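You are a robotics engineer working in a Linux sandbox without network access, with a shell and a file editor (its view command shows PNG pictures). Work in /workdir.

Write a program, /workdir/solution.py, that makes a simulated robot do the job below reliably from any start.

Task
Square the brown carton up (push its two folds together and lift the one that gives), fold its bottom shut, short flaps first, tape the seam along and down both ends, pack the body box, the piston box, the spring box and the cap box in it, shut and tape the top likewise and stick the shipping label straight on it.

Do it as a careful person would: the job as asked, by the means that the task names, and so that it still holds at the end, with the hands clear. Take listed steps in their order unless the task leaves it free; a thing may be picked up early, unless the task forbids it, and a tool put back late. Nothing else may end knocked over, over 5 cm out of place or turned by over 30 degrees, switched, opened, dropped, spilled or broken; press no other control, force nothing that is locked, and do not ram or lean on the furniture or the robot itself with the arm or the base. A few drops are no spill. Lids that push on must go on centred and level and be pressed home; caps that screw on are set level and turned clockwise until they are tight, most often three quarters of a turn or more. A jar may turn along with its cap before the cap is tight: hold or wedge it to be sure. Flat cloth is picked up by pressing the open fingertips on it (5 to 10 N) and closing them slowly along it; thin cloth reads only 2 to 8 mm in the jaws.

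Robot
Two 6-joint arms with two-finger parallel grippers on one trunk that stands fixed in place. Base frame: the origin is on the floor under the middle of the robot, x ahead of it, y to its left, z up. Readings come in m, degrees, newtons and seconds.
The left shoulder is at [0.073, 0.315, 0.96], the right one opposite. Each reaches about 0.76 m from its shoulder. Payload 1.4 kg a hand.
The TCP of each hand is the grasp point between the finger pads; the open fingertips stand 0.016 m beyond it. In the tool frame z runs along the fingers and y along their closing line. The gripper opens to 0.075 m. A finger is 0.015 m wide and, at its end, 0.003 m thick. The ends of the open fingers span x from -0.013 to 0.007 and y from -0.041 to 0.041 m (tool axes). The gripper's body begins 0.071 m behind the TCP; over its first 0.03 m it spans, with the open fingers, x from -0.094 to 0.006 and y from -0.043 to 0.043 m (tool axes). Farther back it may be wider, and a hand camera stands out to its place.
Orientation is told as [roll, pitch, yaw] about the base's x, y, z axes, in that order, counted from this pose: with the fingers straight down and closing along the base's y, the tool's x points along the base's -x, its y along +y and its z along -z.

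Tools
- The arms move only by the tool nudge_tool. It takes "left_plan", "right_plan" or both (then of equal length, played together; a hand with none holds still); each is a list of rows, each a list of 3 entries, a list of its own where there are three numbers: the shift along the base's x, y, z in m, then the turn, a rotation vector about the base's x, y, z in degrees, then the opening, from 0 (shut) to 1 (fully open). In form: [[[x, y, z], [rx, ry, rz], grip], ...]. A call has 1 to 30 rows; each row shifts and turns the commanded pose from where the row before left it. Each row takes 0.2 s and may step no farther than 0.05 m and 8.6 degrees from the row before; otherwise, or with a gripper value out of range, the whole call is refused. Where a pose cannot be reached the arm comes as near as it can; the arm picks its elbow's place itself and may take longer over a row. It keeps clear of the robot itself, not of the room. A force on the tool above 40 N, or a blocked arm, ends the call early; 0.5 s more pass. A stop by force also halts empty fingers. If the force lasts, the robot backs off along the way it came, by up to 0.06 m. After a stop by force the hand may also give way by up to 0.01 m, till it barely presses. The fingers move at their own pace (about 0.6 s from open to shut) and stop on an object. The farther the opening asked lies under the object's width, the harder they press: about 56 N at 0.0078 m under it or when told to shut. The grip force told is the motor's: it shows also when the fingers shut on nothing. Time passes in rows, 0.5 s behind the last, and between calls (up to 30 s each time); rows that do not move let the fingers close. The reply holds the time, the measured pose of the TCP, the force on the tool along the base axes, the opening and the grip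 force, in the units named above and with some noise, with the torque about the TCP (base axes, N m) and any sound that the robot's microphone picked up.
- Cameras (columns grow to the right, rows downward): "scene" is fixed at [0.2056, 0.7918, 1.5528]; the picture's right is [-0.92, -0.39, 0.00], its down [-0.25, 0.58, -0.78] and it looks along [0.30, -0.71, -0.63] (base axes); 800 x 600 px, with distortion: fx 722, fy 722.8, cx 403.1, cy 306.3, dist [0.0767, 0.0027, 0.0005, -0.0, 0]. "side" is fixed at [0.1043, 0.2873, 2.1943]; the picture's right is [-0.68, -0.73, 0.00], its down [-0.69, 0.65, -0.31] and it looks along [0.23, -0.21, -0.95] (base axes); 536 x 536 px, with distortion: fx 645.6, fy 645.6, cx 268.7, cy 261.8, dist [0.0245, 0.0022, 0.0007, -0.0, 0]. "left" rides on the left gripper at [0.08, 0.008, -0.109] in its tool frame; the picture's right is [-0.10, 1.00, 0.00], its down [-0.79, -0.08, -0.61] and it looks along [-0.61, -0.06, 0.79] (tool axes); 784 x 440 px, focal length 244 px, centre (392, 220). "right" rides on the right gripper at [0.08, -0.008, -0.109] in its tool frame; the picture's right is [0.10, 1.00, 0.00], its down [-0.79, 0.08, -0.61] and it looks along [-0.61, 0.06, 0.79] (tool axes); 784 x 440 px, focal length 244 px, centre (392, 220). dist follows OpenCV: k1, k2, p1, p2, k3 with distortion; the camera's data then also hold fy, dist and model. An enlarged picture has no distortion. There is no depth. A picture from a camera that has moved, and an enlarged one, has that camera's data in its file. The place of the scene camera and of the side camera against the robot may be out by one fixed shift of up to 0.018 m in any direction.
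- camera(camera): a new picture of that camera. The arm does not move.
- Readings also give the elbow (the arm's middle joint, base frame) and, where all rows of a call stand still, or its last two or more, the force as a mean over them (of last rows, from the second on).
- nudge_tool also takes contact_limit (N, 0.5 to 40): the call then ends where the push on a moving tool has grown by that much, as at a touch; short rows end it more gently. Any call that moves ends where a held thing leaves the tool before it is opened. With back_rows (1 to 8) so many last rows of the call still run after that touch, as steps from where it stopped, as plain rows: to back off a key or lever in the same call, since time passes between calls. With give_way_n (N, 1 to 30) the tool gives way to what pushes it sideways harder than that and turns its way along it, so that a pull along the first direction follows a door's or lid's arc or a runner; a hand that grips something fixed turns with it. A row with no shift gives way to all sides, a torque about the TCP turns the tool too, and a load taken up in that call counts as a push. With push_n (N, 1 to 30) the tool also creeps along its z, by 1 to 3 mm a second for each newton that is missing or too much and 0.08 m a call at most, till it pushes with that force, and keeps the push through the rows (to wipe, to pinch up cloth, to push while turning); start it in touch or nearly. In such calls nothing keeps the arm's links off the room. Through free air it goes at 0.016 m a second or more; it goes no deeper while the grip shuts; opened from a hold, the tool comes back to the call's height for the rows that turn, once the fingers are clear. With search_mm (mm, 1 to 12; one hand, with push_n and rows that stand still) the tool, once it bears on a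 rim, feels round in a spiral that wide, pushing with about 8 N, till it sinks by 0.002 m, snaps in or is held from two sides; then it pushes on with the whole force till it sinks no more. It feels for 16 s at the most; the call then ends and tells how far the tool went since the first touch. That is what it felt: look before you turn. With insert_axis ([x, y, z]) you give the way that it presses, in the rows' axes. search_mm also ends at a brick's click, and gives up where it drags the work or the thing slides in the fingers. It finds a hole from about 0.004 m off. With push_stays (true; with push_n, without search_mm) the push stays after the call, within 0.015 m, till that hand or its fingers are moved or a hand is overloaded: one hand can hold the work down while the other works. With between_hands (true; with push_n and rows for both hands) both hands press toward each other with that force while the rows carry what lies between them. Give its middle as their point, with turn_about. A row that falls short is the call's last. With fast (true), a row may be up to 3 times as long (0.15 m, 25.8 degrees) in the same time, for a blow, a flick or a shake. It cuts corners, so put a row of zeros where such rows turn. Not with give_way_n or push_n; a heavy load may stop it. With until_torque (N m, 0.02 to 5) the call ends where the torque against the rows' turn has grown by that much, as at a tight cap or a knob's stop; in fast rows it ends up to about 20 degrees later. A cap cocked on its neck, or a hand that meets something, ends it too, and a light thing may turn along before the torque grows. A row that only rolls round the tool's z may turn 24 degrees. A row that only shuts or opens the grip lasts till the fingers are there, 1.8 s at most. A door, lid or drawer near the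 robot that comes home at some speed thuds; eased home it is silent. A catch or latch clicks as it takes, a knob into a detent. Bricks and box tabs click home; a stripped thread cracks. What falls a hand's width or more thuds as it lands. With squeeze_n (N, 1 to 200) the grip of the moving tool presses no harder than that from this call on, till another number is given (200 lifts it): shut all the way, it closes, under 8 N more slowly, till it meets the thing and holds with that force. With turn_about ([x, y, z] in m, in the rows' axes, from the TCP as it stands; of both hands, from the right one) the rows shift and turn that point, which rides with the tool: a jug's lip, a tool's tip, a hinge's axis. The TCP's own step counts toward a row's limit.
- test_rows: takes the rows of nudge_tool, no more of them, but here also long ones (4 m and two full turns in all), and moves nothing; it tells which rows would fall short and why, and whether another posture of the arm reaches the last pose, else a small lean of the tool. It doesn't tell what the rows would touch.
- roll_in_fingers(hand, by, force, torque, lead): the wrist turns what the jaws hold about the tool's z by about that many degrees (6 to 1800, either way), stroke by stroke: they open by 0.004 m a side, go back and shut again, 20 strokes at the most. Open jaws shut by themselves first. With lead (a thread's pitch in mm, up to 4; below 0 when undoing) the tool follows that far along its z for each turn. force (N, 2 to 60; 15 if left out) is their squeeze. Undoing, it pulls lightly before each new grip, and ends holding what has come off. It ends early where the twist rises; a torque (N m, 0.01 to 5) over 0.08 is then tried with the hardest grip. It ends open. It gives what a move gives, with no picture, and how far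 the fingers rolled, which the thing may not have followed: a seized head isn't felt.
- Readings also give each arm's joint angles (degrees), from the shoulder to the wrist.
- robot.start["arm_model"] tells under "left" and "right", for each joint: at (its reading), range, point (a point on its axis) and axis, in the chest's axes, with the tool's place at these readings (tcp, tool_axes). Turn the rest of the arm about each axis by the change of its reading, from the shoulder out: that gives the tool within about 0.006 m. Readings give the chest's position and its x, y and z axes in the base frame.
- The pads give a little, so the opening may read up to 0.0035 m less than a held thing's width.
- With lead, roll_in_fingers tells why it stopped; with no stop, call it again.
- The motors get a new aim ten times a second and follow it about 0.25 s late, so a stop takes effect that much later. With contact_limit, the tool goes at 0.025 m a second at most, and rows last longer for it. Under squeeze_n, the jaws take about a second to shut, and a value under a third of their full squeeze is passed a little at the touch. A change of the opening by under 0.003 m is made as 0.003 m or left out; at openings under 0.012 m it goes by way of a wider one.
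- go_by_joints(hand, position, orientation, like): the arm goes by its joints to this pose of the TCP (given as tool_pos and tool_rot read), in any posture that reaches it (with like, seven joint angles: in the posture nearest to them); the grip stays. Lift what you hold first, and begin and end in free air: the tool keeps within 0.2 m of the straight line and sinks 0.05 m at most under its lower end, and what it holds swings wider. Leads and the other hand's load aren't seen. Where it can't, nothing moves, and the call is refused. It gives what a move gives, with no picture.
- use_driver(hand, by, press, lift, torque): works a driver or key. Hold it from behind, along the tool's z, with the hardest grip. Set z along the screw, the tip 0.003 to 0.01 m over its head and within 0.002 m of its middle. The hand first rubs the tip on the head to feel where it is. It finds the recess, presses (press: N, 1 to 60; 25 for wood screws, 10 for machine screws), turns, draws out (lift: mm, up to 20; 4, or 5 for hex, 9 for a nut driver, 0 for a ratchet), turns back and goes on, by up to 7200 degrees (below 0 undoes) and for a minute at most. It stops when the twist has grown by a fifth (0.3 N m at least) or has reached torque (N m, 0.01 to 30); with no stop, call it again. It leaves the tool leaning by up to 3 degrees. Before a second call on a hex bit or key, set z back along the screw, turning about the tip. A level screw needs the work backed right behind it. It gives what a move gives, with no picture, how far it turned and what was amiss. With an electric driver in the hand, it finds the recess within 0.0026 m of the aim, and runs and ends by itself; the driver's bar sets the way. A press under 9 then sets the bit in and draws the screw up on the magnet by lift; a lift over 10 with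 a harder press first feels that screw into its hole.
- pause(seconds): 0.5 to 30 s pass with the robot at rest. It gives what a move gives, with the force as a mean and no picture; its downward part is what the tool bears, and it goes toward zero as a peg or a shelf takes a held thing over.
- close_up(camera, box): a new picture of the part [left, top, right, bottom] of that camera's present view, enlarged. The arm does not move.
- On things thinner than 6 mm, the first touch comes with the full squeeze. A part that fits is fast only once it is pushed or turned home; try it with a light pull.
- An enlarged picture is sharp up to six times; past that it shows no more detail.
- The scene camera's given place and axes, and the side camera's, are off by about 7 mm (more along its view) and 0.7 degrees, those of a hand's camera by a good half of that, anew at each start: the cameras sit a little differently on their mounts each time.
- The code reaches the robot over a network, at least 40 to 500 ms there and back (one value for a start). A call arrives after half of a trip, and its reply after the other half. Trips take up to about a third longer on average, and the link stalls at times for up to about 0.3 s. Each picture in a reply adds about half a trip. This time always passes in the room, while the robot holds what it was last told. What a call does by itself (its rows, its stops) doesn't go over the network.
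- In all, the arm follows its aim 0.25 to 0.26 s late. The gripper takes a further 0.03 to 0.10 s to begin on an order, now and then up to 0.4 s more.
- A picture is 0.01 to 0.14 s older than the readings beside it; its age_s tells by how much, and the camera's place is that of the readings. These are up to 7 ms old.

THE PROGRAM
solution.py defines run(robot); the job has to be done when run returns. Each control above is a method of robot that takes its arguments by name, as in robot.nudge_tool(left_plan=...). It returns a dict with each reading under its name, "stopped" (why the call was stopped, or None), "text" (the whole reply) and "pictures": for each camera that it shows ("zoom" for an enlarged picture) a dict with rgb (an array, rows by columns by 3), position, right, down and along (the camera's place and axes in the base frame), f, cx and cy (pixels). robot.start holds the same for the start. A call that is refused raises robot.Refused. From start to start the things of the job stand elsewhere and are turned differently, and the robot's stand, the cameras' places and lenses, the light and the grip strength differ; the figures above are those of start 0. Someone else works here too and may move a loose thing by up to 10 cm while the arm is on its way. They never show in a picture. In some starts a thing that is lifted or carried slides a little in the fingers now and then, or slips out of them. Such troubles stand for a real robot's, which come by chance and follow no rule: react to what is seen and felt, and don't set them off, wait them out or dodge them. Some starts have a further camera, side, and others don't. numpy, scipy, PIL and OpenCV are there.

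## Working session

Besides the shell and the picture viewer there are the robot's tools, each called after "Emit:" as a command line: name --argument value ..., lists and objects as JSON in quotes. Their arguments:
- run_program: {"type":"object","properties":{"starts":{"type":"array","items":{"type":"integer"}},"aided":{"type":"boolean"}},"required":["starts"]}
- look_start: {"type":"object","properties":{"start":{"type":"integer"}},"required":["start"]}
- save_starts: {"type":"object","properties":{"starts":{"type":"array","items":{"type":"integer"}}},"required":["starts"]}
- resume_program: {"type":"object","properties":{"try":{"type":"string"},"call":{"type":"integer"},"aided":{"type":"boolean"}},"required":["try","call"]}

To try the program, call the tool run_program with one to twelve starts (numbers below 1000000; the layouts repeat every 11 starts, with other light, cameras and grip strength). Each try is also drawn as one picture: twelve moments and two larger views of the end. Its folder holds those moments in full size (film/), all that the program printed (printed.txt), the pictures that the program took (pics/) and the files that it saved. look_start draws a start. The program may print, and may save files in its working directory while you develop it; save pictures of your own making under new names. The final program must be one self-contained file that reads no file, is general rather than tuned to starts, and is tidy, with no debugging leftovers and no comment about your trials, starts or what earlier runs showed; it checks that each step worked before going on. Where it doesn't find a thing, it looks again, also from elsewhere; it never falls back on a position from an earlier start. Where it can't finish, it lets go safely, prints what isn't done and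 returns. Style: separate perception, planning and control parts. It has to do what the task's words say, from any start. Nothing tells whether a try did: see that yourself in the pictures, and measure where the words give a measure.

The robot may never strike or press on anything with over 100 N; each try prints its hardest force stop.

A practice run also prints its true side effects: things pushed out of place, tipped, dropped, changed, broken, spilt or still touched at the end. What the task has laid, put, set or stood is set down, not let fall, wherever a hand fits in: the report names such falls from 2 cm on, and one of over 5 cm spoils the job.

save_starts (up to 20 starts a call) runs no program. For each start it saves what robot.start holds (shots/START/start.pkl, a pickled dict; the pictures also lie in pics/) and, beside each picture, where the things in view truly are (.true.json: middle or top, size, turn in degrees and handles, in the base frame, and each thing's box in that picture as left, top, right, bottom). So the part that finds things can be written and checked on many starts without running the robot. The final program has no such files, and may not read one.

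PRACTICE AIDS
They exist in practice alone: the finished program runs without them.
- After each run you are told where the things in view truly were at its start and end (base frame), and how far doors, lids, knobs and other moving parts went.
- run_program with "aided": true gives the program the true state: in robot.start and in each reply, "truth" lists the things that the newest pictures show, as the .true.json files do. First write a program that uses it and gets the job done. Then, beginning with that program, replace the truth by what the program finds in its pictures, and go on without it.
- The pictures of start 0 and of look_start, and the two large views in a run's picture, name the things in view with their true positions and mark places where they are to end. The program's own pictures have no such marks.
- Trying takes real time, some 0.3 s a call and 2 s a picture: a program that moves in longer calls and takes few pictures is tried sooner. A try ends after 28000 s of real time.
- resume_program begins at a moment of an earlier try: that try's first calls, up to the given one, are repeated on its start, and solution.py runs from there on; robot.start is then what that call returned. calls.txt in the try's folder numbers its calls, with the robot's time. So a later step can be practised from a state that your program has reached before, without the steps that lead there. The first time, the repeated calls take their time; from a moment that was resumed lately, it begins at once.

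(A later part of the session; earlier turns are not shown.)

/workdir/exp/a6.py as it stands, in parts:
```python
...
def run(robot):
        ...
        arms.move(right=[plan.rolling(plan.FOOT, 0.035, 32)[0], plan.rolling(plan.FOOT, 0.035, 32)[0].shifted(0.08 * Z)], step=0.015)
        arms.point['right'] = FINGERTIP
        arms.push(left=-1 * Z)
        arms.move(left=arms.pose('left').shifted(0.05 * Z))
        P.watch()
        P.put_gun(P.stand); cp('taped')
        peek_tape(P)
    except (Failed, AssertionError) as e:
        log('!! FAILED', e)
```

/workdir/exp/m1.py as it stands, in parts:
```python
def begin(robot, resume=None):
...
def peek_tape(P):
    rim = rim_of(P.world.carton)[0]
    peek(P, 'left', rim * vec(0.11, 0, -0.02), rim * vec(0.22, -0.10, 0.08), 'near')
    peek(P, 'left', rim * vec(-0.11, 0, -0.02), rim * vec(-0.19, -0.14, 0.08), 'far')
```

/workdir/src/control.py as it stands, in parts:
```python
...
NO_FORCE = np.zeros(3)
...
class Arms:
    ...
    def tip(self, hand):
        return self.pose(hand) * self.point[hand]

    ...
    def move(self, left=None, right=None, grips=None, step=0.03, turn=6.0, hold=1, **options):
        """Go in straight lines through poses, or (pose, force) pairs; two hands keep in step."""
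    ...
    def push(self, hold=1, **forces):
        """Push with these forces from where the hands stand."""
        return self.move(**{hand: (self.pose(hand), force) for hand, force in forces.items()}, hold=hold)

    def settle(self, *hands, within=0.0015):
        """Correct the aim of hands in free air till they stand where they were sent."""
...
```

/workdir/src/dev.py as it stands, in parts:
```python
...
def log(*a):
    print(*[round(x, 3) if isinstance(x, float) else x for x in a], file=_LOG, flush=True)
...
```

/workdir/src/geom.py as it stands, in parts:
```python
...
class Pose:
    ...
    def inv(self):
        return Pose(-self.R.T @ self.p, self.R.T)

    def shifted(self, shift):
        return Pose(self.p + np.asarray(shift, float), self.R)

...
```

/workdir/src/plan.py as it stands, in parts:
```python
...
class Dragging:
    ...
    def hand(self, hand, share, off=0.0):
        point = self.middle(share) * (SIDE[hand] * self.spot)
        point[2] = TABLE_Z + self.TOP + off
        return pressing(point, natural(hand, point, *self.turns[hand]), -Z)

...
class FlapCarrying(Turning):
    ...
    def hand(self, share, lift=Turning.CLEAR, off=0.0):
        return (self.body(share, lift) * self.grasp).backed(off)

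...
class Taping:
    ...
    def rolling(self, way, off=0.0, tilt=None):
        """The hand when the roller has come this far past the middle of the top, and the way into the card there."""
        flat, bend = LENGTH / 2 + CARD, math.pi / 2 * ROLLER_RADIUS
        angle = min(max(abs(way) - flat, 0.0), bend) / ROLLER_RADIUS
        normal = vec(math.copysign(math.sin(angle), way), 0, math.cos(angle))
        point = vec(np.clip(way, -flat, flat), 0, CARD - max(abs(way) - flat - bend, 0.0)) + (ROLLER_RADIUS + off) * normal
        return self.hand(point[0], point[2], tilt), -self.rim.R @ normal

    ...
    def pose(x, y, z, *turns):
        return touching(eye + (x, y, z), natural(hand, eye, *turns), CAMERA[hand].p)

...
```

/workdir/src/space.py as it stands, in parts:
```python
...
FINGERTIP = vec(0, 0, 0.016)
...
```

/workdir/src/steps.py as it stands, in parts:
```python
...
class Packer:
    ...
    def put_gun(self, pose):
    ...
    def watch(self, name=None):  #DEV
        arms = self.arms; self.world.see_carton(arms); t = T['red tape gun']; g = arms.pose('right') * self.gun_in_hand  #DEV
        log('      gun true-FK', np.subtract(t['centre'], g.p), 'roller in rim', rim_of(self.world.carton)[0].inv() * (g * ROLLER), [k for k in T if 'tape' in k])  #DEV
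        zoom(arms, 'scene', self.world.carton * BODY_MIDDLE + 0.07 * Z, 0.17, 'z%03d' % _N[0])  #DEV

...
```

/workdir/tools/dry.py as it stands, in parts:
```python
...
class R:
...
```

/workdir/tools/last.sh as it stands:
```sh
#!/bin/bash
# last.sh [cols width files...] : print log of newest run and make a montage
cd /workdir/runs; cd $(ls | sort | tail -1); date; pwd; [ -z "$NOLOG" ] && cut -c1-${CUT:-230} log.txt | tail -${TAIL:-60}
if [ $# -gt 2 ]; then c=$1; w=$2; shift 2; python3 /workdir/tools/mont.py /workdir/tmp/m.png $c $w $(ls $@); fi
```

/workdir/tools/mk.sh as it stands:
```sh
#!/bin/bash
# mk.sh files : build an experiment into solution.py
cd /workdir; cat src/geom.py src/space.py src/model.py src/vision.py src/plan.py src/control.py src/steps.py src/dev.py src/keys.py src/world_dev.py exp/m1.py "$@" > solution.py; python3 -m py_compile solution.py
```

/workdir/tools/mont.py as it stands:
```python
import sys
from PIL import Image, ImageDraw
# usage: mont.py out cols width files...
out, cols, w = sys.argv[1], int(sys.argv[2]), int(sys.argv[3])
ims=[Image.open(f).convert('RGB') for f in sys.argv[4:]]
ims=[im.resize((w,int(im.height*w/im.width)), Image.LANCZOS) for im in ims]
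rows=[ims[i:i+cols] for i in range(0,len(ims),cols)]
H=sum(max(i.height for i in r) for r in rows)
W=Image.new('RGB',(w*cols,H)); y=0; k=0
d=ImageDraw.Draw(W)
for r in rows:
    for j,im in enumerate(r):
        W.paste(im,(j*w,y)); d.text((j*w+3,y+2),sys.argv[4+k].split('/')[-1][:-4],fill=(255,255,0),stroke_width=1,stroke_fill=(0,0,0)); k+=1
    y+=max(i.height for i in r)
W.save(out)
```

```bash
cd /workdir && sed -n '/^227/,$p' runs/034_start5/log.txt | cut -c1-150 | head -60; echo; cat runs/035_start5/log.txt | cut -c1-150 | head -40; sed -n '/def tape_seam/,$p' src/steps.py
```

```text
227 settle t363 R 601 -39 1075 e -1 -0 1/-0 0 0 F -1 0 -4 w22
   carton [ 0.455 -0.068  0.863] x [ 0.94 -0.34  0.  ] y [ 0.  0. -1.] open 88 kb=90 fb=90 lb=90 rb=90 n 9 fit 0.0018
      gun true-FK [-0.003  0.001  0.004] roller in rim [-0.131 -0.    -0.037] ['red tape gun']
230 roll t364 R 591 -35 1070 e 1 -0 -3/0 1 0 F 5 -2 -4 w22
   ! 230  ['heard: rip']
   carton [ 0.454 -0.068  0.863] x [ 0.94 -0.34 -0.  ] y [ 0.  0. -1.] open 88 kb=90 fb=90 lb=90 rb=90 n 9 fit 0.0017
      gun true-FK [ 0.001 -0.002  0.004] roller in rim [-0.117 -0.    -0.041] ['red tape gun']
233 roll t367 R 575 -23 1122 e -16 12 6/1 3 3 F -1 1 -4 w22
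   ! 233  ['heard: rip']
   carton [ 0.454 -0.068  0.863] x [ 0.94 -0.34 -0.  ] y [ 0.  0. -1.] open 88 kb=90 fb=90 lb=90 rb=90 n 9 fit 0.0017
      gun true-FK [-0.002  0.     0.003] roller in rim [-0.089 -0.008  0.011] ['red tape gun']
236 roll t371 R 539 -16 1120 e -3 1 -7/0 2 1 F 2 -0 2 w22
   ! 236  ['heard: snap, rip, rip, rip']
   carton [ 0.454 -0.069  0.863] x [ 0.94 -0.34 -0.  ] y [ 0.  0. -1.] open 88 kb=90 fb=90 lb=90 rb=90 n 9 fit 0.0020
      gun true-FK [-0.001 -0.     0.005] roller in rim [-0.049  0.     0.009] ['red tape gun']
239 push t373 L 407 35 933 e 3 -0 5/-1 -1 1 F 1 1 4 w28
240 tape_sea t378 L 435 106 919 e -3 2 -3/-0 1 0 F -0 1 11 w0
   carton [ 0.455 -0.066  0.863] x [ 0.94 -0.34 -0.  ] y [-0.  0. -1.] open 88 kb=90 fb=90 lb=90 rb=90 n 9 fit 0.0015
      gun true-FK [-0.001 -0.001  0.005] roller in rim [-0.048  0.003  0.009] ['red tape gun']
243 roll t383 R 395 34 1110 e -4 1 -6/0 2 1 F 1 1 1 w22
   ! 243  ['heard: rip, rip']
   carton [ 0.455 -0.066  0.863] x [ 0.94 -0.34 -0.  ] y [-0.  0. -1.] open 88 kb=90 fb=90 lb=90 rb=90 n 9 fit 0.0015
      gun true-FK [-0.002  0.001  0.006] roller in rim [0.032 0.003 0.007] ['red tape gun']
246 roll t389 R 223 86 992 e -14 -5 -68/-9 12 1 F -1 0 -4 w22
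   ! 246  ['heard: rip, rip, rip']
   carton [ 0.455 -0.066  0.863] x [ 0.94 -0.34 -0.  ] y [-0.  0. -1.] open 88 kb=90 fb=90 lb=90 rb=90 n 9 fit 0.0015
      gun true-FK [-0.001  0.002  0.003] roller in rim [ 0.14   0.038 -0.07 ] ['red tape gun']
249 roll t393 R 235 89 999 e 9 -6 -8/-2 0 -3 F -1 -0 -2 w22
   carton [ 0.469 -0.064  0.863] x [ 0.97 -0.26 -0.  ] y [ 0.  0. -1.] open 88 kb=90 fb=90 lb=90 rb=90 n 9 fit 0.0020
      gun true-FK [-0.005  0.003  0.004] roller in rim [ 0.117  0.013 -0.045] ['red tape gun']
252 tape_sea t395 R 278 72 1051 e 7 -7 4/0 -2 -2 F -2 0 -5 w22
   ! 252  ['heard: snap']
   carton [ 0.469 -0.064  0.863] x [ 0.97 -0.26 -0.  ] y [-0.  0. -1.] open 88 kb=90 fb=90 lb=90 rb=90 n 9 fit 0.0021
      gun true-FK [-0.005  0.003  0.002] roller in rim [ 0.117  0.004 -0.032] ['red tape gun']
255 tape_sea t397 R 319 59 1077 e 9 -6 9/1 -3 -3 F -3 0 -3 w22
   carton [ 0.469 -0.063  0.863] x [ 0.97 -0.26 -0.  ] y [-0.  0. -1.] open 88 kb=90 fb=90 lb=90 rb=90 n 9 fit 0.0021
      gun true-FK [-0.004  0.002  0.003] roller in rim [ 0.118 -0.002 -0.026] ['red tape gun']
258 tape_sea t400 R 285 72 1148 e -2 -2 1/1 0 -0 F 0 0 -5 w22
   carton [ 0.469 -0.064  0.863] x [ 0.97 -0.26 -0.  ] y [ 0.  0. -1.] open 88 kb=90 fb=90 lb=90 rb=90 n 9 fit 0.0020
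      gun true-FK [-0.002  0.001  0.002] roller in rim [ 0.164 -0.004  0.042] ['red tape gun']
261 push t402 L 434 106 921 e -1 0 1/-0 -0 -0 F -1 0 2 w0
262 tape_sea t403 L 432 108 969 e -2 2 -2/-0 0 -0 F 0 0 -1 w0
   carton [ 0.469 -0.063  0.863] x [ 0.97 -0.26 -0.  ] y [-0.  0. -1.] open 88 kb=90 fb=90 lb=90 rb=90 n 9 fit 0.0021
      gun true-FK [-0.002  0.001  0.002] roller in rim [ 0.164 -0.004  0.042] ['red tape gun']
== checkpoint taped call 264

265 put_gun t411 R 479 -202 852 e 4 -2 -4/-0 -0 0 F -3 -1 -4 w22
266 put_gun t413 R 480 -202 780 e 4 -2 -2/-0 -0 0 F -0 1 -4 w22
267 settle t413 R 475 -202 779 e -0 -2 -3/-0 0 -0 F 3 0 -5 w22
268 put_gun t415 R 473 -200 773 e -3 -0 3/0 0 -0 F 2 -1 3 w22
269 set_grip t416 R 470 -200 767 e -5 0 -4/0 1 -0 F 0 0 -0 w53
270 put_gun t418 R 471 -201 840 e -4 -1 -5/0 1 -0 F -1 -1 -0 w53
   plan look [-0.    0.   -0.   50.24 -8.42 72.59] 0.588
271 peek t425 L 329 45 942 e -2 2 -0/-0 0 0 F -0 -1 0 w0
   plan look [ -0.04   0.02  -0.01  34.   -54.96 103.58] 0.197
274 peek t430 L 602 -6 967 e -2 1 -2/-0 0 0 F -2 0 0 w0
    def tape_seam(self):
        arms, world = self.arms, self.world
        self.take_gun(self.taping_grasp)
        plan, _ = Taping.plan(world, self.gun_in_hand.inv(), self.seam_hold)
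        arms.point['right'] = self.gun_in_hand * ROLLER
        arms.travel(world.room(), right=plan.rolling(-plan.FOOT, 0.025)[0].shifted(0.03 * Z))
        arms.move(right=plan.rolling(-plan.FOOT, 0.012)[0], step=0.015)
        arms.settle('right', within=0.002)
        self.watch()  #DEV
        self.roll(plan, [-plan.FOOT], 4.0)
        self.roll(plan, [-plan.WALL], 4.0, 1.0)
        self.roll(plan, [*np.linspace(-plan.WALL, -plan.CORNER, 4)[1:], -0.06], 6.0, 1.0)
        arms.push(left=-2 * Z)
        lifted = arms.pose('left').shifted(0.03 * Z)
        arms.move(left=[lifted, plan.steady.shifted(0.03 * Z), plan.steady.shifted(0.004 * Z), (plan.steady, -8 * Z)], grips={'left': 0}, step=0.02)
        self.watch()  #DEV
        self.roll(plan, [0.02], 8.0, 1.5)
        self.roll(plan, [plan.CORNER], 8.0, 1.5)
        self.roll(plan, [*np.linspace(plan.CORNER, plan.WALL, 4)[1:], plan.FOOT], 4.0, 1.0)
        for tilt in (40, 25):
            pose, inward = plan.rolling(plan.FOOT, 0.011 if tilt < 30 else 0.003, tilt)
            arms.move(right=(pose, 4 * inward), turn=4)
            self.watch()  #DEV
        arms.move(right=[plan.rolling(plan.FOOT, 0.035, 25)[0], plan.rolling(plan.FOOT, 0.035, 25)[0].shifted(0.08 * Z)], step=0.015)
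        arms.point['right'] = FINGERTIP
        self.watch()  #DEV
        arms.push(left=-1 * Z)
        arms.move(left=arms.pose('left').shifted(0.05 * Z))
        self.watch()  #DEV
```

```bash
cd /workdir && TAIL=1 tools/last.sh 3 426 'z*.png' >/dev/null
```

```text
(no output)
```

View /workdir/tmp/m.png

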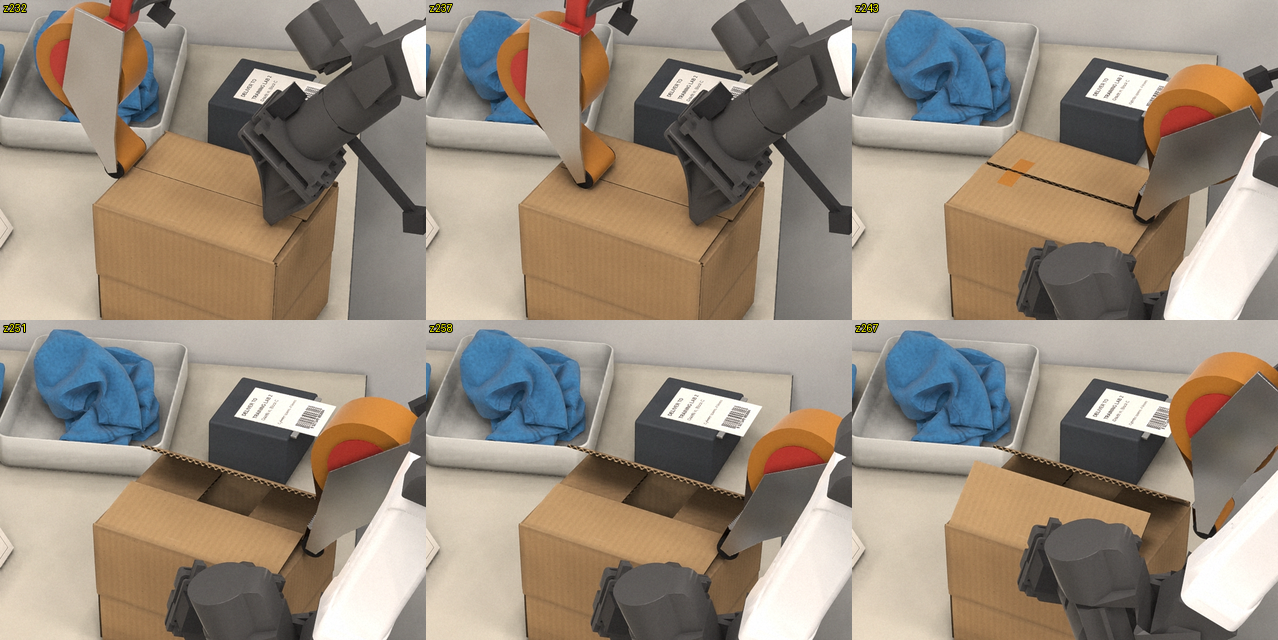

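```bash
cd /workdir
cat > exp/a7.py <<'E'
def run(robot):
    P, arms, world, cp = begin(robot, ('036_start5', 'wall'))
    plan = P.plan; ax = plan.rim.R[:, 0]
    def at(): log('        roller', 1000 * (plan.rim.inv() * arms.tip('right')))
    def go(keys, step=0.005, **kw):
        arms.move(right=[(plan.hand(x, z), f) for x, z, f in keys], step=step, **kw); at()
    try:
        hold = arms.goal['left']
        for n in (2, 3, 3.5, 4, 4.5, 5, 5.5, 6):
            go([(-0.120, -0.045, n * ax)], hold=0)
            if 'rip' in arms.reading['text']: log('threshold', n); break
        arms.move(left=(hold[0], hold[1] - 2 * ax))
        go([(-0.120, -0.045, (n + 1.5) * ax), (-0.120, -0.009, (n + 1.5) * ax)])
        arms.move(left=hold)
        go([(-0.120, -0.009, 1.5 * ax)])
        go([(-0.120, 0.0, 1.5 * ax), (-0.116, 0.008, 1 * ax - 1 * Z), (-0.109, 0.013, -1.5 * Z), (-0.100, 0.013, -1.5 * Z)], step=0.003)
        go([(-0.100, 0.011, -7 * Z)])
        go([(-0.05, 0.011, -7 * Z)])
        P.watch()
        arms.push(left=-2 * Z)
        lifted = arms.pose('left').shifted(0.03 * Z)
        arms.move(left=[lifted, plan.steady.shifted(0.03 * Z), plan.steady.shifted(0.004 * Z), (plan.steady, -14 * Z)], grips={'left': 0}, step=0.02)
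        cp('middle')
        go([(-0.04, 0.011, -7 * Z), (-0.04, 0.011, -1 * Z)])
        go([(-0.02, 0.011, -1 * Z)])
        go([(-0.02, 0.011, -7 * Z), (0.01, 0.011, -7 * Z), (0.01, 0.011, -1 * Z)])
        go([(0.04, 0.011, -1 * Z)])
        go([(0.04, 0.011, -6 * Z), (0.085, 0.011, -6 * Z)])
        go([(0.095, 0.011, -6 * Z)], step=0.003)
        go([(0.095, 0.011, -1 * Z)])
        P.watch()
        go([(0.105, 0.014, -0.5 * Z), (0.118, 0.012, NO_FORCE), (0.124, 0.0, NO_FORCE), (0.124, -0.010, NO_FORCE)], step=0.004)
        arms.settle('right', within=0.002); at()
        hold = arms.goal['left']
        go([(0.120, -0.010, -2 * ax)])
        arms.move(left=(hold[0], hold[1] + 2 * ax))
        go([(0.120, -0.011, -4 * ax)])
        go([(0.120, -0.012, -5.5 * ax)])
        go([(0.120, -0.045, -5.5 * ax)])
        P.watch()
        for tilt, out in ((50, 0), (45, 0.001), (40, 0.003), (32, 0.006)):
            arms.move(right=(plan.hand(0.120 + out, -0.045, tilt), -4.5 * ax), turn=3); at()
        arms.move(left=hold, right=(arms.goal['right'][0], NO_FORCE))
        arms.move(right=[plan.rolling(plan.FOOT, 0.035, 32)[0], plan.rolling(plan.FOOT, 0.035, 32)[0].shifted(0.08 * Z)], step=0.015)
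        arms.point['right'] = FINGERTIP
        arms.push(left=-1 * Z)
        arms.move(left=arms.pose('left').shifted(0.05 * Z))
        P.put_gun(P.stand); P.watch(); cp('taped')
        peek_tape(P)
    except (Failed, AssertionError) as e:
        log('!! FAILED', e)
E
tools/mk.sh exp/a7.py && python3 tools/dry.py 5 | tail -5; cat src/dev.py | sed -n 1,89p
```

```text
start 5 calls 64 t 94

# ---- development helpers ----
from PIL import Image
import pickle, time, sys, os
np.set_printoptions(precision=3, suppress=True, linewidth=170)
_LOG = open('log.txt', 'w')
T = {}
_N = [0]
def log(*a):
    print(*[round(x, 3) if isinstance(x, float) else x for x in a], file=_LOG, flush=True)
def truth(r):
    T.update({t['name'].replace('brown carton ', ''): t for t in r.get('truth') or []})
class Counted:
    def __init__(self, robot, n=0):
        self._r = robot; self.start = robot.start; self.Refused = robot.Refused; _N[0] = n; truth(robot.start)
    def __getattr__(self, name):
        def call(**kw):
            r = getattr(self._r, name)(**kw); _N[0] += 1; truth(r); return r
        return call
def angles():
    t = T
    if 'brown carton' in t:
        log('      ', ' '.join('%s=%.0f' % (''.join(w[0] for w in n.replace('back', 'k').split()[:2]), t[n]['now']) for n in sorted(t, key=lambda n: n.split()[1:2]) if 'now' in t[n] and (abs(t[n]['now']) > 1.5) and n not in ('back wall', 'right wall')), '|', *[t['brown carton'][k] for k in ('centre', 'yaw', 'tilt')])
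QUIET = [False]; WORLD = []
def trace(arms, ways):
    r = arms.reading
    f = lambda v, k=1: ' '.join('%.0f' % (k * x) for x in v)
    out = []
    for h, way in ways.items():
        P, W = arms.pose(h), forward(h, way[-1][0])
        out.append('%s %s e %s/%s F %s w%.0f' % (h[0].upper(), f(P.p, 1000), f(P.p - W.p, 1000), f(rotvec(P.R @ W.R.T)), f(r[h + '_force']), 1000 * r[h + '_width']))
        m = min(inverse(h, forward(h, q))[1] for q, _ in way)
        if m < 2: log('   !! margin', _N[0], h, round(m, 1), way[-1][0].round())
    if not QUIET[0]: log(_N[0], sys._getframe(3).f_code.co_name[:8], 't%.0f' % r['clock'], ' | '.join(out))
    extra = [l[:150] for l in r['text'].split('\n') if l and not l.startswith(('left_', 'right_', 'chest', 'clock', 'left joints', 'right joints', 'stops so far'))]
    if extra or r['stopped']:
        log('   !! STOP' if r['stopped'] else '   !', _N[0], (r['stopped'] or '')[:110], extra)
    n = len(next(iter(ways.values())))
    c = min(clearance(*[arm_spheres(h, ways[h][i][0] if h in ways else arms.joints(h), arms.shape(h)) for h in SIDE]) for i in range(n))
    if WORLD and sys._getframe(3).f_code.co_name not in ('steer', 'bend', 'push', 'lift_fold', 'pinch', 'carry_by_flap', 'fold_long_flaps', 'fold_short_flaps'):
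        room = WORLD[0].room()
        for h, way in ways.items():
            g = min(room.gap(arm_spheres(h, q, arms.shape(h))[7:FINGERS.start]) for q, _ in way[-1:] + way[::3])
            if g < 0: log('   !! body', _N[0], sys._getframe(3).f_code.co_name, h, round(g, 3))
    if c < 0.02: log('   !! arms', _N[0], round(c, 3))
def seen(arms, reply):
    pass
_CAMS = {}
def project(pic, pts):
    d = np.atleast_2d(pts) - pic['position']; z = d @ pic['along']
    return np.c_[pic['cx'] + pic['f'] * (d @ pic['right']) / z, pic['cy'] + pic['f'] * (d @ pic['down']) / z]
def keep(arms, pic, name):
    Image.fromarray(pic['rgb']).save(name + '.png')
    pickle.dump({'pic': {k: v for k, v in pic.items() if k != 'rgb'}, 'state': {k: v for k, v in arms.reading.items() if k not in ('pictures', 'truth')}, 'truth': dict(T)}, open(name + '.pkl', 'wb'))
def shot(arms, cam, name):
    pic = arms.picture(cam); keep(arms, pic, name); return pic
def zoom(arms, cam, point, radius, name):
    if cam not in _CAMS:
        _CAMS[cam] = (arms.robot.start.get('pictures') or {}).get(cam) or arms.picture(cam)
    pic = _CAMS[cam]
    u, v = project(pic, point)[0]
    s = radius * pic['f'] / np.linalg.norm(point - pic['position'])
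    H, W = pic['rgb'].shape[:2]
    sx, sy = min(s * W / H, W / 2), min(s, H / 2)
    u, v = np.clip(u, sx, W - sx), np.clip(v, sy, H - sy)
    keep(arms, arms.picture(cam, [u - sx, v - sy, u + sx, v + sy]), name)
def _pack(v):
    if isinstance(v, Pose): return ('Pose', v.p, v.R)
    if isinstance(v, dict): return {k: _pack(x) for k, x in v.items()}
    if isinstance(v, (tuple, list)): return type(v)(_pack(x) for x in v)
    if type(v).__module__ not in ('builtins', 'numpy') and hasattr(v, '__dict__'): return ('Obj', type(v).__name__, _pack(vars(v)))
    return v
def _unpack(v):
    if isinstance(v, tuple) and len(v) == 3 and isinstance(v[0], str) and v[0] == 'Pose': return Pose(v[1], v[2])
    if isinstance(v, tuple) and len(v) == 3 and isinstance(v[0], str) and v[0] == 'Obj':
        o = object.__new__(globals()[v[1]]); vars(o).update(_unpack(v[2])); return o
    if isinstance(v, dict): return {k: _unpack(x) for k, x in v.items()}
    if isinstance(v, (tuple, list)): return type(v)(_unpack(x) for x in v)
    return v
def checkpoint(name, arms, state):
    log('== checkpoint', name, 'call', _N[0])
    pickle.dump(_pack({'n': _N[0], 'arms': {k: v for k, v in vars(arms).items() if k not in ('robot', 'reading')}, 'state': state, 'T': dict(T)}), open('cp_%s.pkl' % name, 'wb'))
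def restore(run, name, arms):
    S = _unpack(pickle.load(open('/workdir/runs/%s/cp_%s.pkl' % (run, name), 'rb')))
    vars(arms).update(S['arms']); _N[0] = S['n']
    if os.getcwd().endswith('dry'):
        arms.robot._r.P = dict(arms.order); arms.reading = arms.robot._r.reply()
    for k, v in S['T'].items(): T.setdefault(k, v)
    return S['state']
```

Emit:
resume_program --try "036_start5" --call 222 --aided true

```text
start 5: the program ran to its end; ended at 456 s after 55 calls; force stops 0; side effects: none; picture: runs/037_start5/film.png
truly, at the start (base frame, m): brown carton middle [0.545, 0.173, 0.742], turned -88.0 degrees; body box middle [0.437, 0.437, 0.762], turned -88.0 degrees; brown carton inside top [0.503, 0.172, 0.818], turned -88.0 degrees; piston box middle [0.437, 0.349, 0.762], turned -93.0 degrees; spring box middle [0.559, 0.437, 0.762], turned -91.0 degrees; cap box middle [0.559, 0.349, 0.762], turned -87.0 degrees; shipping label middle [0.433, -0.351, 0.815], turned -106.0 degrees; brown carton back bottom flap middle [0.464, 0.021, 0.751], turned to 0.0 degrees (shut 90.0, open 0.0); brown carton right bottom flap middle [0.468, -0.009, 0.744], turned to -0.0 degrees (shut 90.0, open 0.0); brown carton front bottom flap middle [0.459, 0.171, 0.742], turned to 0.0 degrees (shut 90.0, open 0.0); brown carton left bottom flap middle [0.462, 0.201, 0.748], turned to 0.0 degrees (shut 90.0, open 0.0); brown carton back wall middle [0.55, 0.023, 0.751], turned to 178.0 degrees (shut 90.0, open 0.0); brown carton left wall middle [0.544, 0.203, 0.748], turned to 2.0 degrees (shut 90.0, open 0.0); red tape gun middle [0.538, -0.175, 0.769], turned -2.0 degrees; grey goods tray middle [0.498, 0.393, 0.745], turned -90.0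 degrees; brown carton back top flap middle [0.636, 0.026, 0.751], turned to 0.0 degrees (shut 90.0, open 0.0)
truly, at the end (base frame, m): brown carton middle [0.455, -0.065, 0.864], turned -20.0 degrees; body box middle [0.437, 0.437, 0.762], turned -88.0 degrees; brown carton inside top [0.481, 0.008, 0.906], turned -20.0 degrees; piston box middle [0.437, 0.349, 0.762], turned -93.0 degrees; spring box middle [0.559, 0.437, 0.762], turned -91.0 degrees; cap box middle [0.559, 0.349, 0.762], turned -87.0 degrees; shipping label middle [0.433, -0.351, 0.815], turned -106.0 degrees; brown carton right bottom flap middle [0.548, -0.015, 0.908], turned to 89.9 degrees (shut 90.0, open 0.0); brown carton right wall middle [0.584, -0.029, 0.864], turned to 88.5 degrees (shut 90.0, open 0.0); red tape gun middle [0.417, -0.203, 0.769], turned 167.0 degrees; brown carton back bottom flap middle [0.498, 0.043, 0.912], turned to 89.8 degrees (shut 90.0, open 0.0); brown carton front bottom flap middle [0.468, -0.029, 0.912], turned to 90.2 degrees (shut 90.0, open 0.0); brown carton front top flap middle [0.455, -0.065, 0.778], turned to 0.2 degrees (shut 90.0, open 0.0); brown carton back wall middle [0.511, 0.079, 0.864], turned to 91.5 degrees (shut 90.0, open 0.0); label feeder middle [0.458, -0.358, 0.777], turned -106.0 degrees; brown carton right top flap middle [0.584, -0.029, 0.782], turned to 0.0 degrees (shut 90.0, open 0.0)
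truly, parts that move: brown carton back bottom flap turns from 90 (shut) to 0 (open) degrees: 0 at the start, 0 to 90 on the way, 89.8 at the end; brown carton right bottom flap turns from 90 (shut) to 0 (open) degrees: -0 at the start, -0 to 90.2 on the way, 89.9 at the end; brown carton front bottom flap turns from 90 (shut) to 0 (open) degrees: 0 at the start, 0 to 90.4 on the way, 90.2 at the end; brown carton left bottom flap turns from 90 (shut) to 0 (open) degrees: 0 at the start, 0 to 90.1 on the way, 89.9 at the end; brown carton back wall turns from 90 (shut) to 0 (open) degrees: 178 at the start, 91.5 to 178 on the way, 91.5 at the end; brown carton left wall turns from 90 (shut) to 0 (open) degrees: 2 at the start, 2 to 88.5 on the way, 88.5 at the end; brown carton back top flap turns from 90 (shut) to 0 (open) degrees: 0 at the start, 0 to 1.6 on the way, 1.6 at the end; brown carton left top flap turns from 90 (shut) to 0 (open) degrees: -0 at the start, -0 to -0 on the way, -0 at the end
```

```bash
cd /workdir && TAIL=120 CUT=150 tools/last.sh 3 426 near.png far.png 'z*.png' | grep -v -e put_gun -e settle
```

```text
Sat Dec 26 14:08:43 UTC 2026
/workdir/runs/037_start5
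223 go t360 R 583 -35 1075 e -2 -2 5/0 -1 -0 F 3 -0 -5 w22
        roller [-121.442    1.021  -40.143]
threshold 2
224 run t361 L 406 36 930 e -3 5 -3/1 0 0 F -4 3 18 w28
225 go t364 R 585 -34 1104 e -0 -1 -2/-0 0 -0 F 4 -2 -6 w22
   ! 225  ['heard: rip']
        roller [-119.845    1.786  -11.046]
226 run t365 L 404 36 929 e -5 4 -3/1 1 0 F -2 3 18 w28
227 go t366 R 585 -35 1106 e 0 -1 0/-0 0 -1 F 2 0 -6 w22
        roller [-121.112    1.805   -8.899]
228 go t369 R 572 -29 1125 e -0 -1 -3/0 1 -0 F 2 0 -4 w22
        roller [-98.016   1.209   9.813]
229 go t370 R 572 -29 1122 e -0 -0 -4/-0 1 -0 F 0 -0 2 w22
   ! 229  ['heard: rip']
        roller [-96.889   1.565   7.301]
230 go t372 R 542 -19 1122 e -0 -1 -3/-0 -1 -0 F 2 -0 2 w22
   ! 230  ['heard: rip']
        roller [-52.406   2.054   7.81 ]
   carton [ 0.455 -0.069  0.863] x [ 0.94 -0.33 -0.  ] y [ 0.  0. -1.] open 88 kb=90 fb=90 lb=90 rb=90 n 9 fit 0.0019
      gun true-FK [0.001 0.004 0.007] roller in rim [-0.052  0.001  0.008] ['red tape gun']
234 push t375 L 407 35 933 e 3 -0 5/-1 -1 1 F 0 -1 4 w28
235 run t380 L 436 105 918 e -3 1 -4/-0 2 0 F -0 0 15 w0
   ! 235  ['heard: rip']
== checkpoint middle call 235
236 go t382 R 535 -15 1125 e -1 0 -0/0 -0 -0 F 2 1 -4 w22
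        roller [-39.461  -0.461  10.437]
237 go t385 R 488 0 1126 e -3 0 -0/-0 1 1 F 1 0 -4 w22
        roller [-14.329   2.037  10.616]
238 go t390 R 423 22 1119 e -3 -2 -1/-0 0 -0 F 1 -0 -4 w22
   ! 238  ['heard: rip, rip']
        roller [13.587  3.887  9.54 ]
239 go t394 R 358 45 1107 e -4 -2 -0/0 1 0 F 2 0 -3 w22
        roller [46.268  3.628  9.468]
240 go t399 R 270 74 1072 e -3 -4 -2/-0 1 -0 F 2 -0 1 w22
   ! 240  ['heard: rip, rip, rip']
        roller [89.285  7.184  5.951]
241 go t401 R 253 83 1062 e -1 -2 -4/-0 1 -1 F 1 -0 2 w22
        roller [97.013  4.924  5.634]
242 go t402 R 253 83 1064 e -1 -2 -1/0 1 -0 F 1 1 -3 w22
        roller [96.73   3.59   8.215]
   carton [ 0.455 -0.065  0.863] x [ 0.94 -0.34 -0.  ] y [-0.  0. -1.] open 88 kb=90 fb=90 lb=90 rb=90 n 9 fit 0.0017
      gun true-FK [-0.002  0.006  0.004] roller in rim [0.097 0.006 0.008] ['red tape gun']
245 go t407 R 218 95 1042 e -4 -1 3/0 0 0 F 0 -0 -3 w22
        roller [128.184   1.279  -8.114]
        roller [123.964   0.661 -10.755]
249 go t410 R 229 93 1039 e 3 -2 0/-0 -1 -1 F -1 0 -4 w22
   ! 249  ['heard: rip']
        roller [113.705   3.01   -6.746]
250 run t411 L 436 105 918 e -3 1 -4/-0 2 -0 F 2 -1 15 w0
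251 go t412 R 234 91 1046 e 8 -4 8/1 -3 -2 F -2 0 -2 w22
        roller [105.212   2.479   3.482]
252 go t413 R 250 83 1044 e 24 -12 6/-1 -5 -6 F 1 0 -4 w22
        roller [82.282 16.879  7.884]
253 go t415 R 251 84 1035 e 25 -11 31/2 -9 -6 F -0 1 -1 w22
        roller [75.175  8.205  6.825]
   carton [ 0.455 -0.065  0.863] x [ 0.94 -0.34 -0.  ] y [-0.  0. -1.] open 88 kb=90 fb=90 lb=90 rb=90 kt=2 n 9 fit 0.0018
      gun true-FK [-0.004  0.007  0.006] roller in rim [0.075 0.01  0.007] ['red tape gun']
256 run t417 R 268 76 1058 e 23 -12 35/3 -9 -7 F 0 0 -2 w22
        roller [74.874  4.83   7.384]
257 run t418 R 280 72 1070 e 23 -12 36/3 -9 -6 F -1 1 -4 w22
        roller [73.888  0.988  7.891]
258 run t419 R 292 66 1080 e 23 -13 36/3 -10 -6 F -1 0 -2 w22
        roller [72.536 -0.858  7.671]
259 run t421 R 315 58 1095 e 23 -14 39/3 -11 -6 F 2 -0 -4 w22
        roller [69.533 -5.6    8.967]
260 run t422 L 436 105 917 e -3 2 -5/-0 1 0 F -1 -1 16 w0 | R 292 71 1092 e 1 -1 37/5 -5 -0 F -1 -0 -3 w22
261 run t424 R 262 79 1146 e -2 -2 3/0 -0 -0 F 0 -0 -5 w22
262 push t426 L 435 105 921 e -1 0 3/-0 -1 -0 F 1 -1 3 w0
263 run t427 L 431 106 972 e -4 1 1/-0 0 -0 F -0 -1 -1 w0
268 set_grip t441 R 475 -203 771 e -4 -2 0/0 1 -0 F 0 -1 1 w53
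   carton [ 0.455 -0.065  0.863] x [ 0.94 -0.34 -0.  ] y [-0.01 -0.   -1.  ] open 88 kb=90 fb=90 lb=90 rb=90 kt=2 n 8 fit 0.0019
      gun true-FK [ 0.002 -0.    -0.074] roller in rim [ 0.138  0.183 -0.069] ['red tape gun']
== checkpoint taped call 271
   plan look [ -0.     0.    -0.    45.94 -15.34  65.93] 0.584
272 peek t450 L 331 52 949 e -1 1 -0/-0 0 0 F 2 -1 -0 w0
   plan look [ -0.05   0.02  -0.01  33.61 -55.   103.8 ] 0.153
275 peek t456 L 589 -23 962 e -2 -0 -1/0 0 0 F -4 1 -1 w0
```

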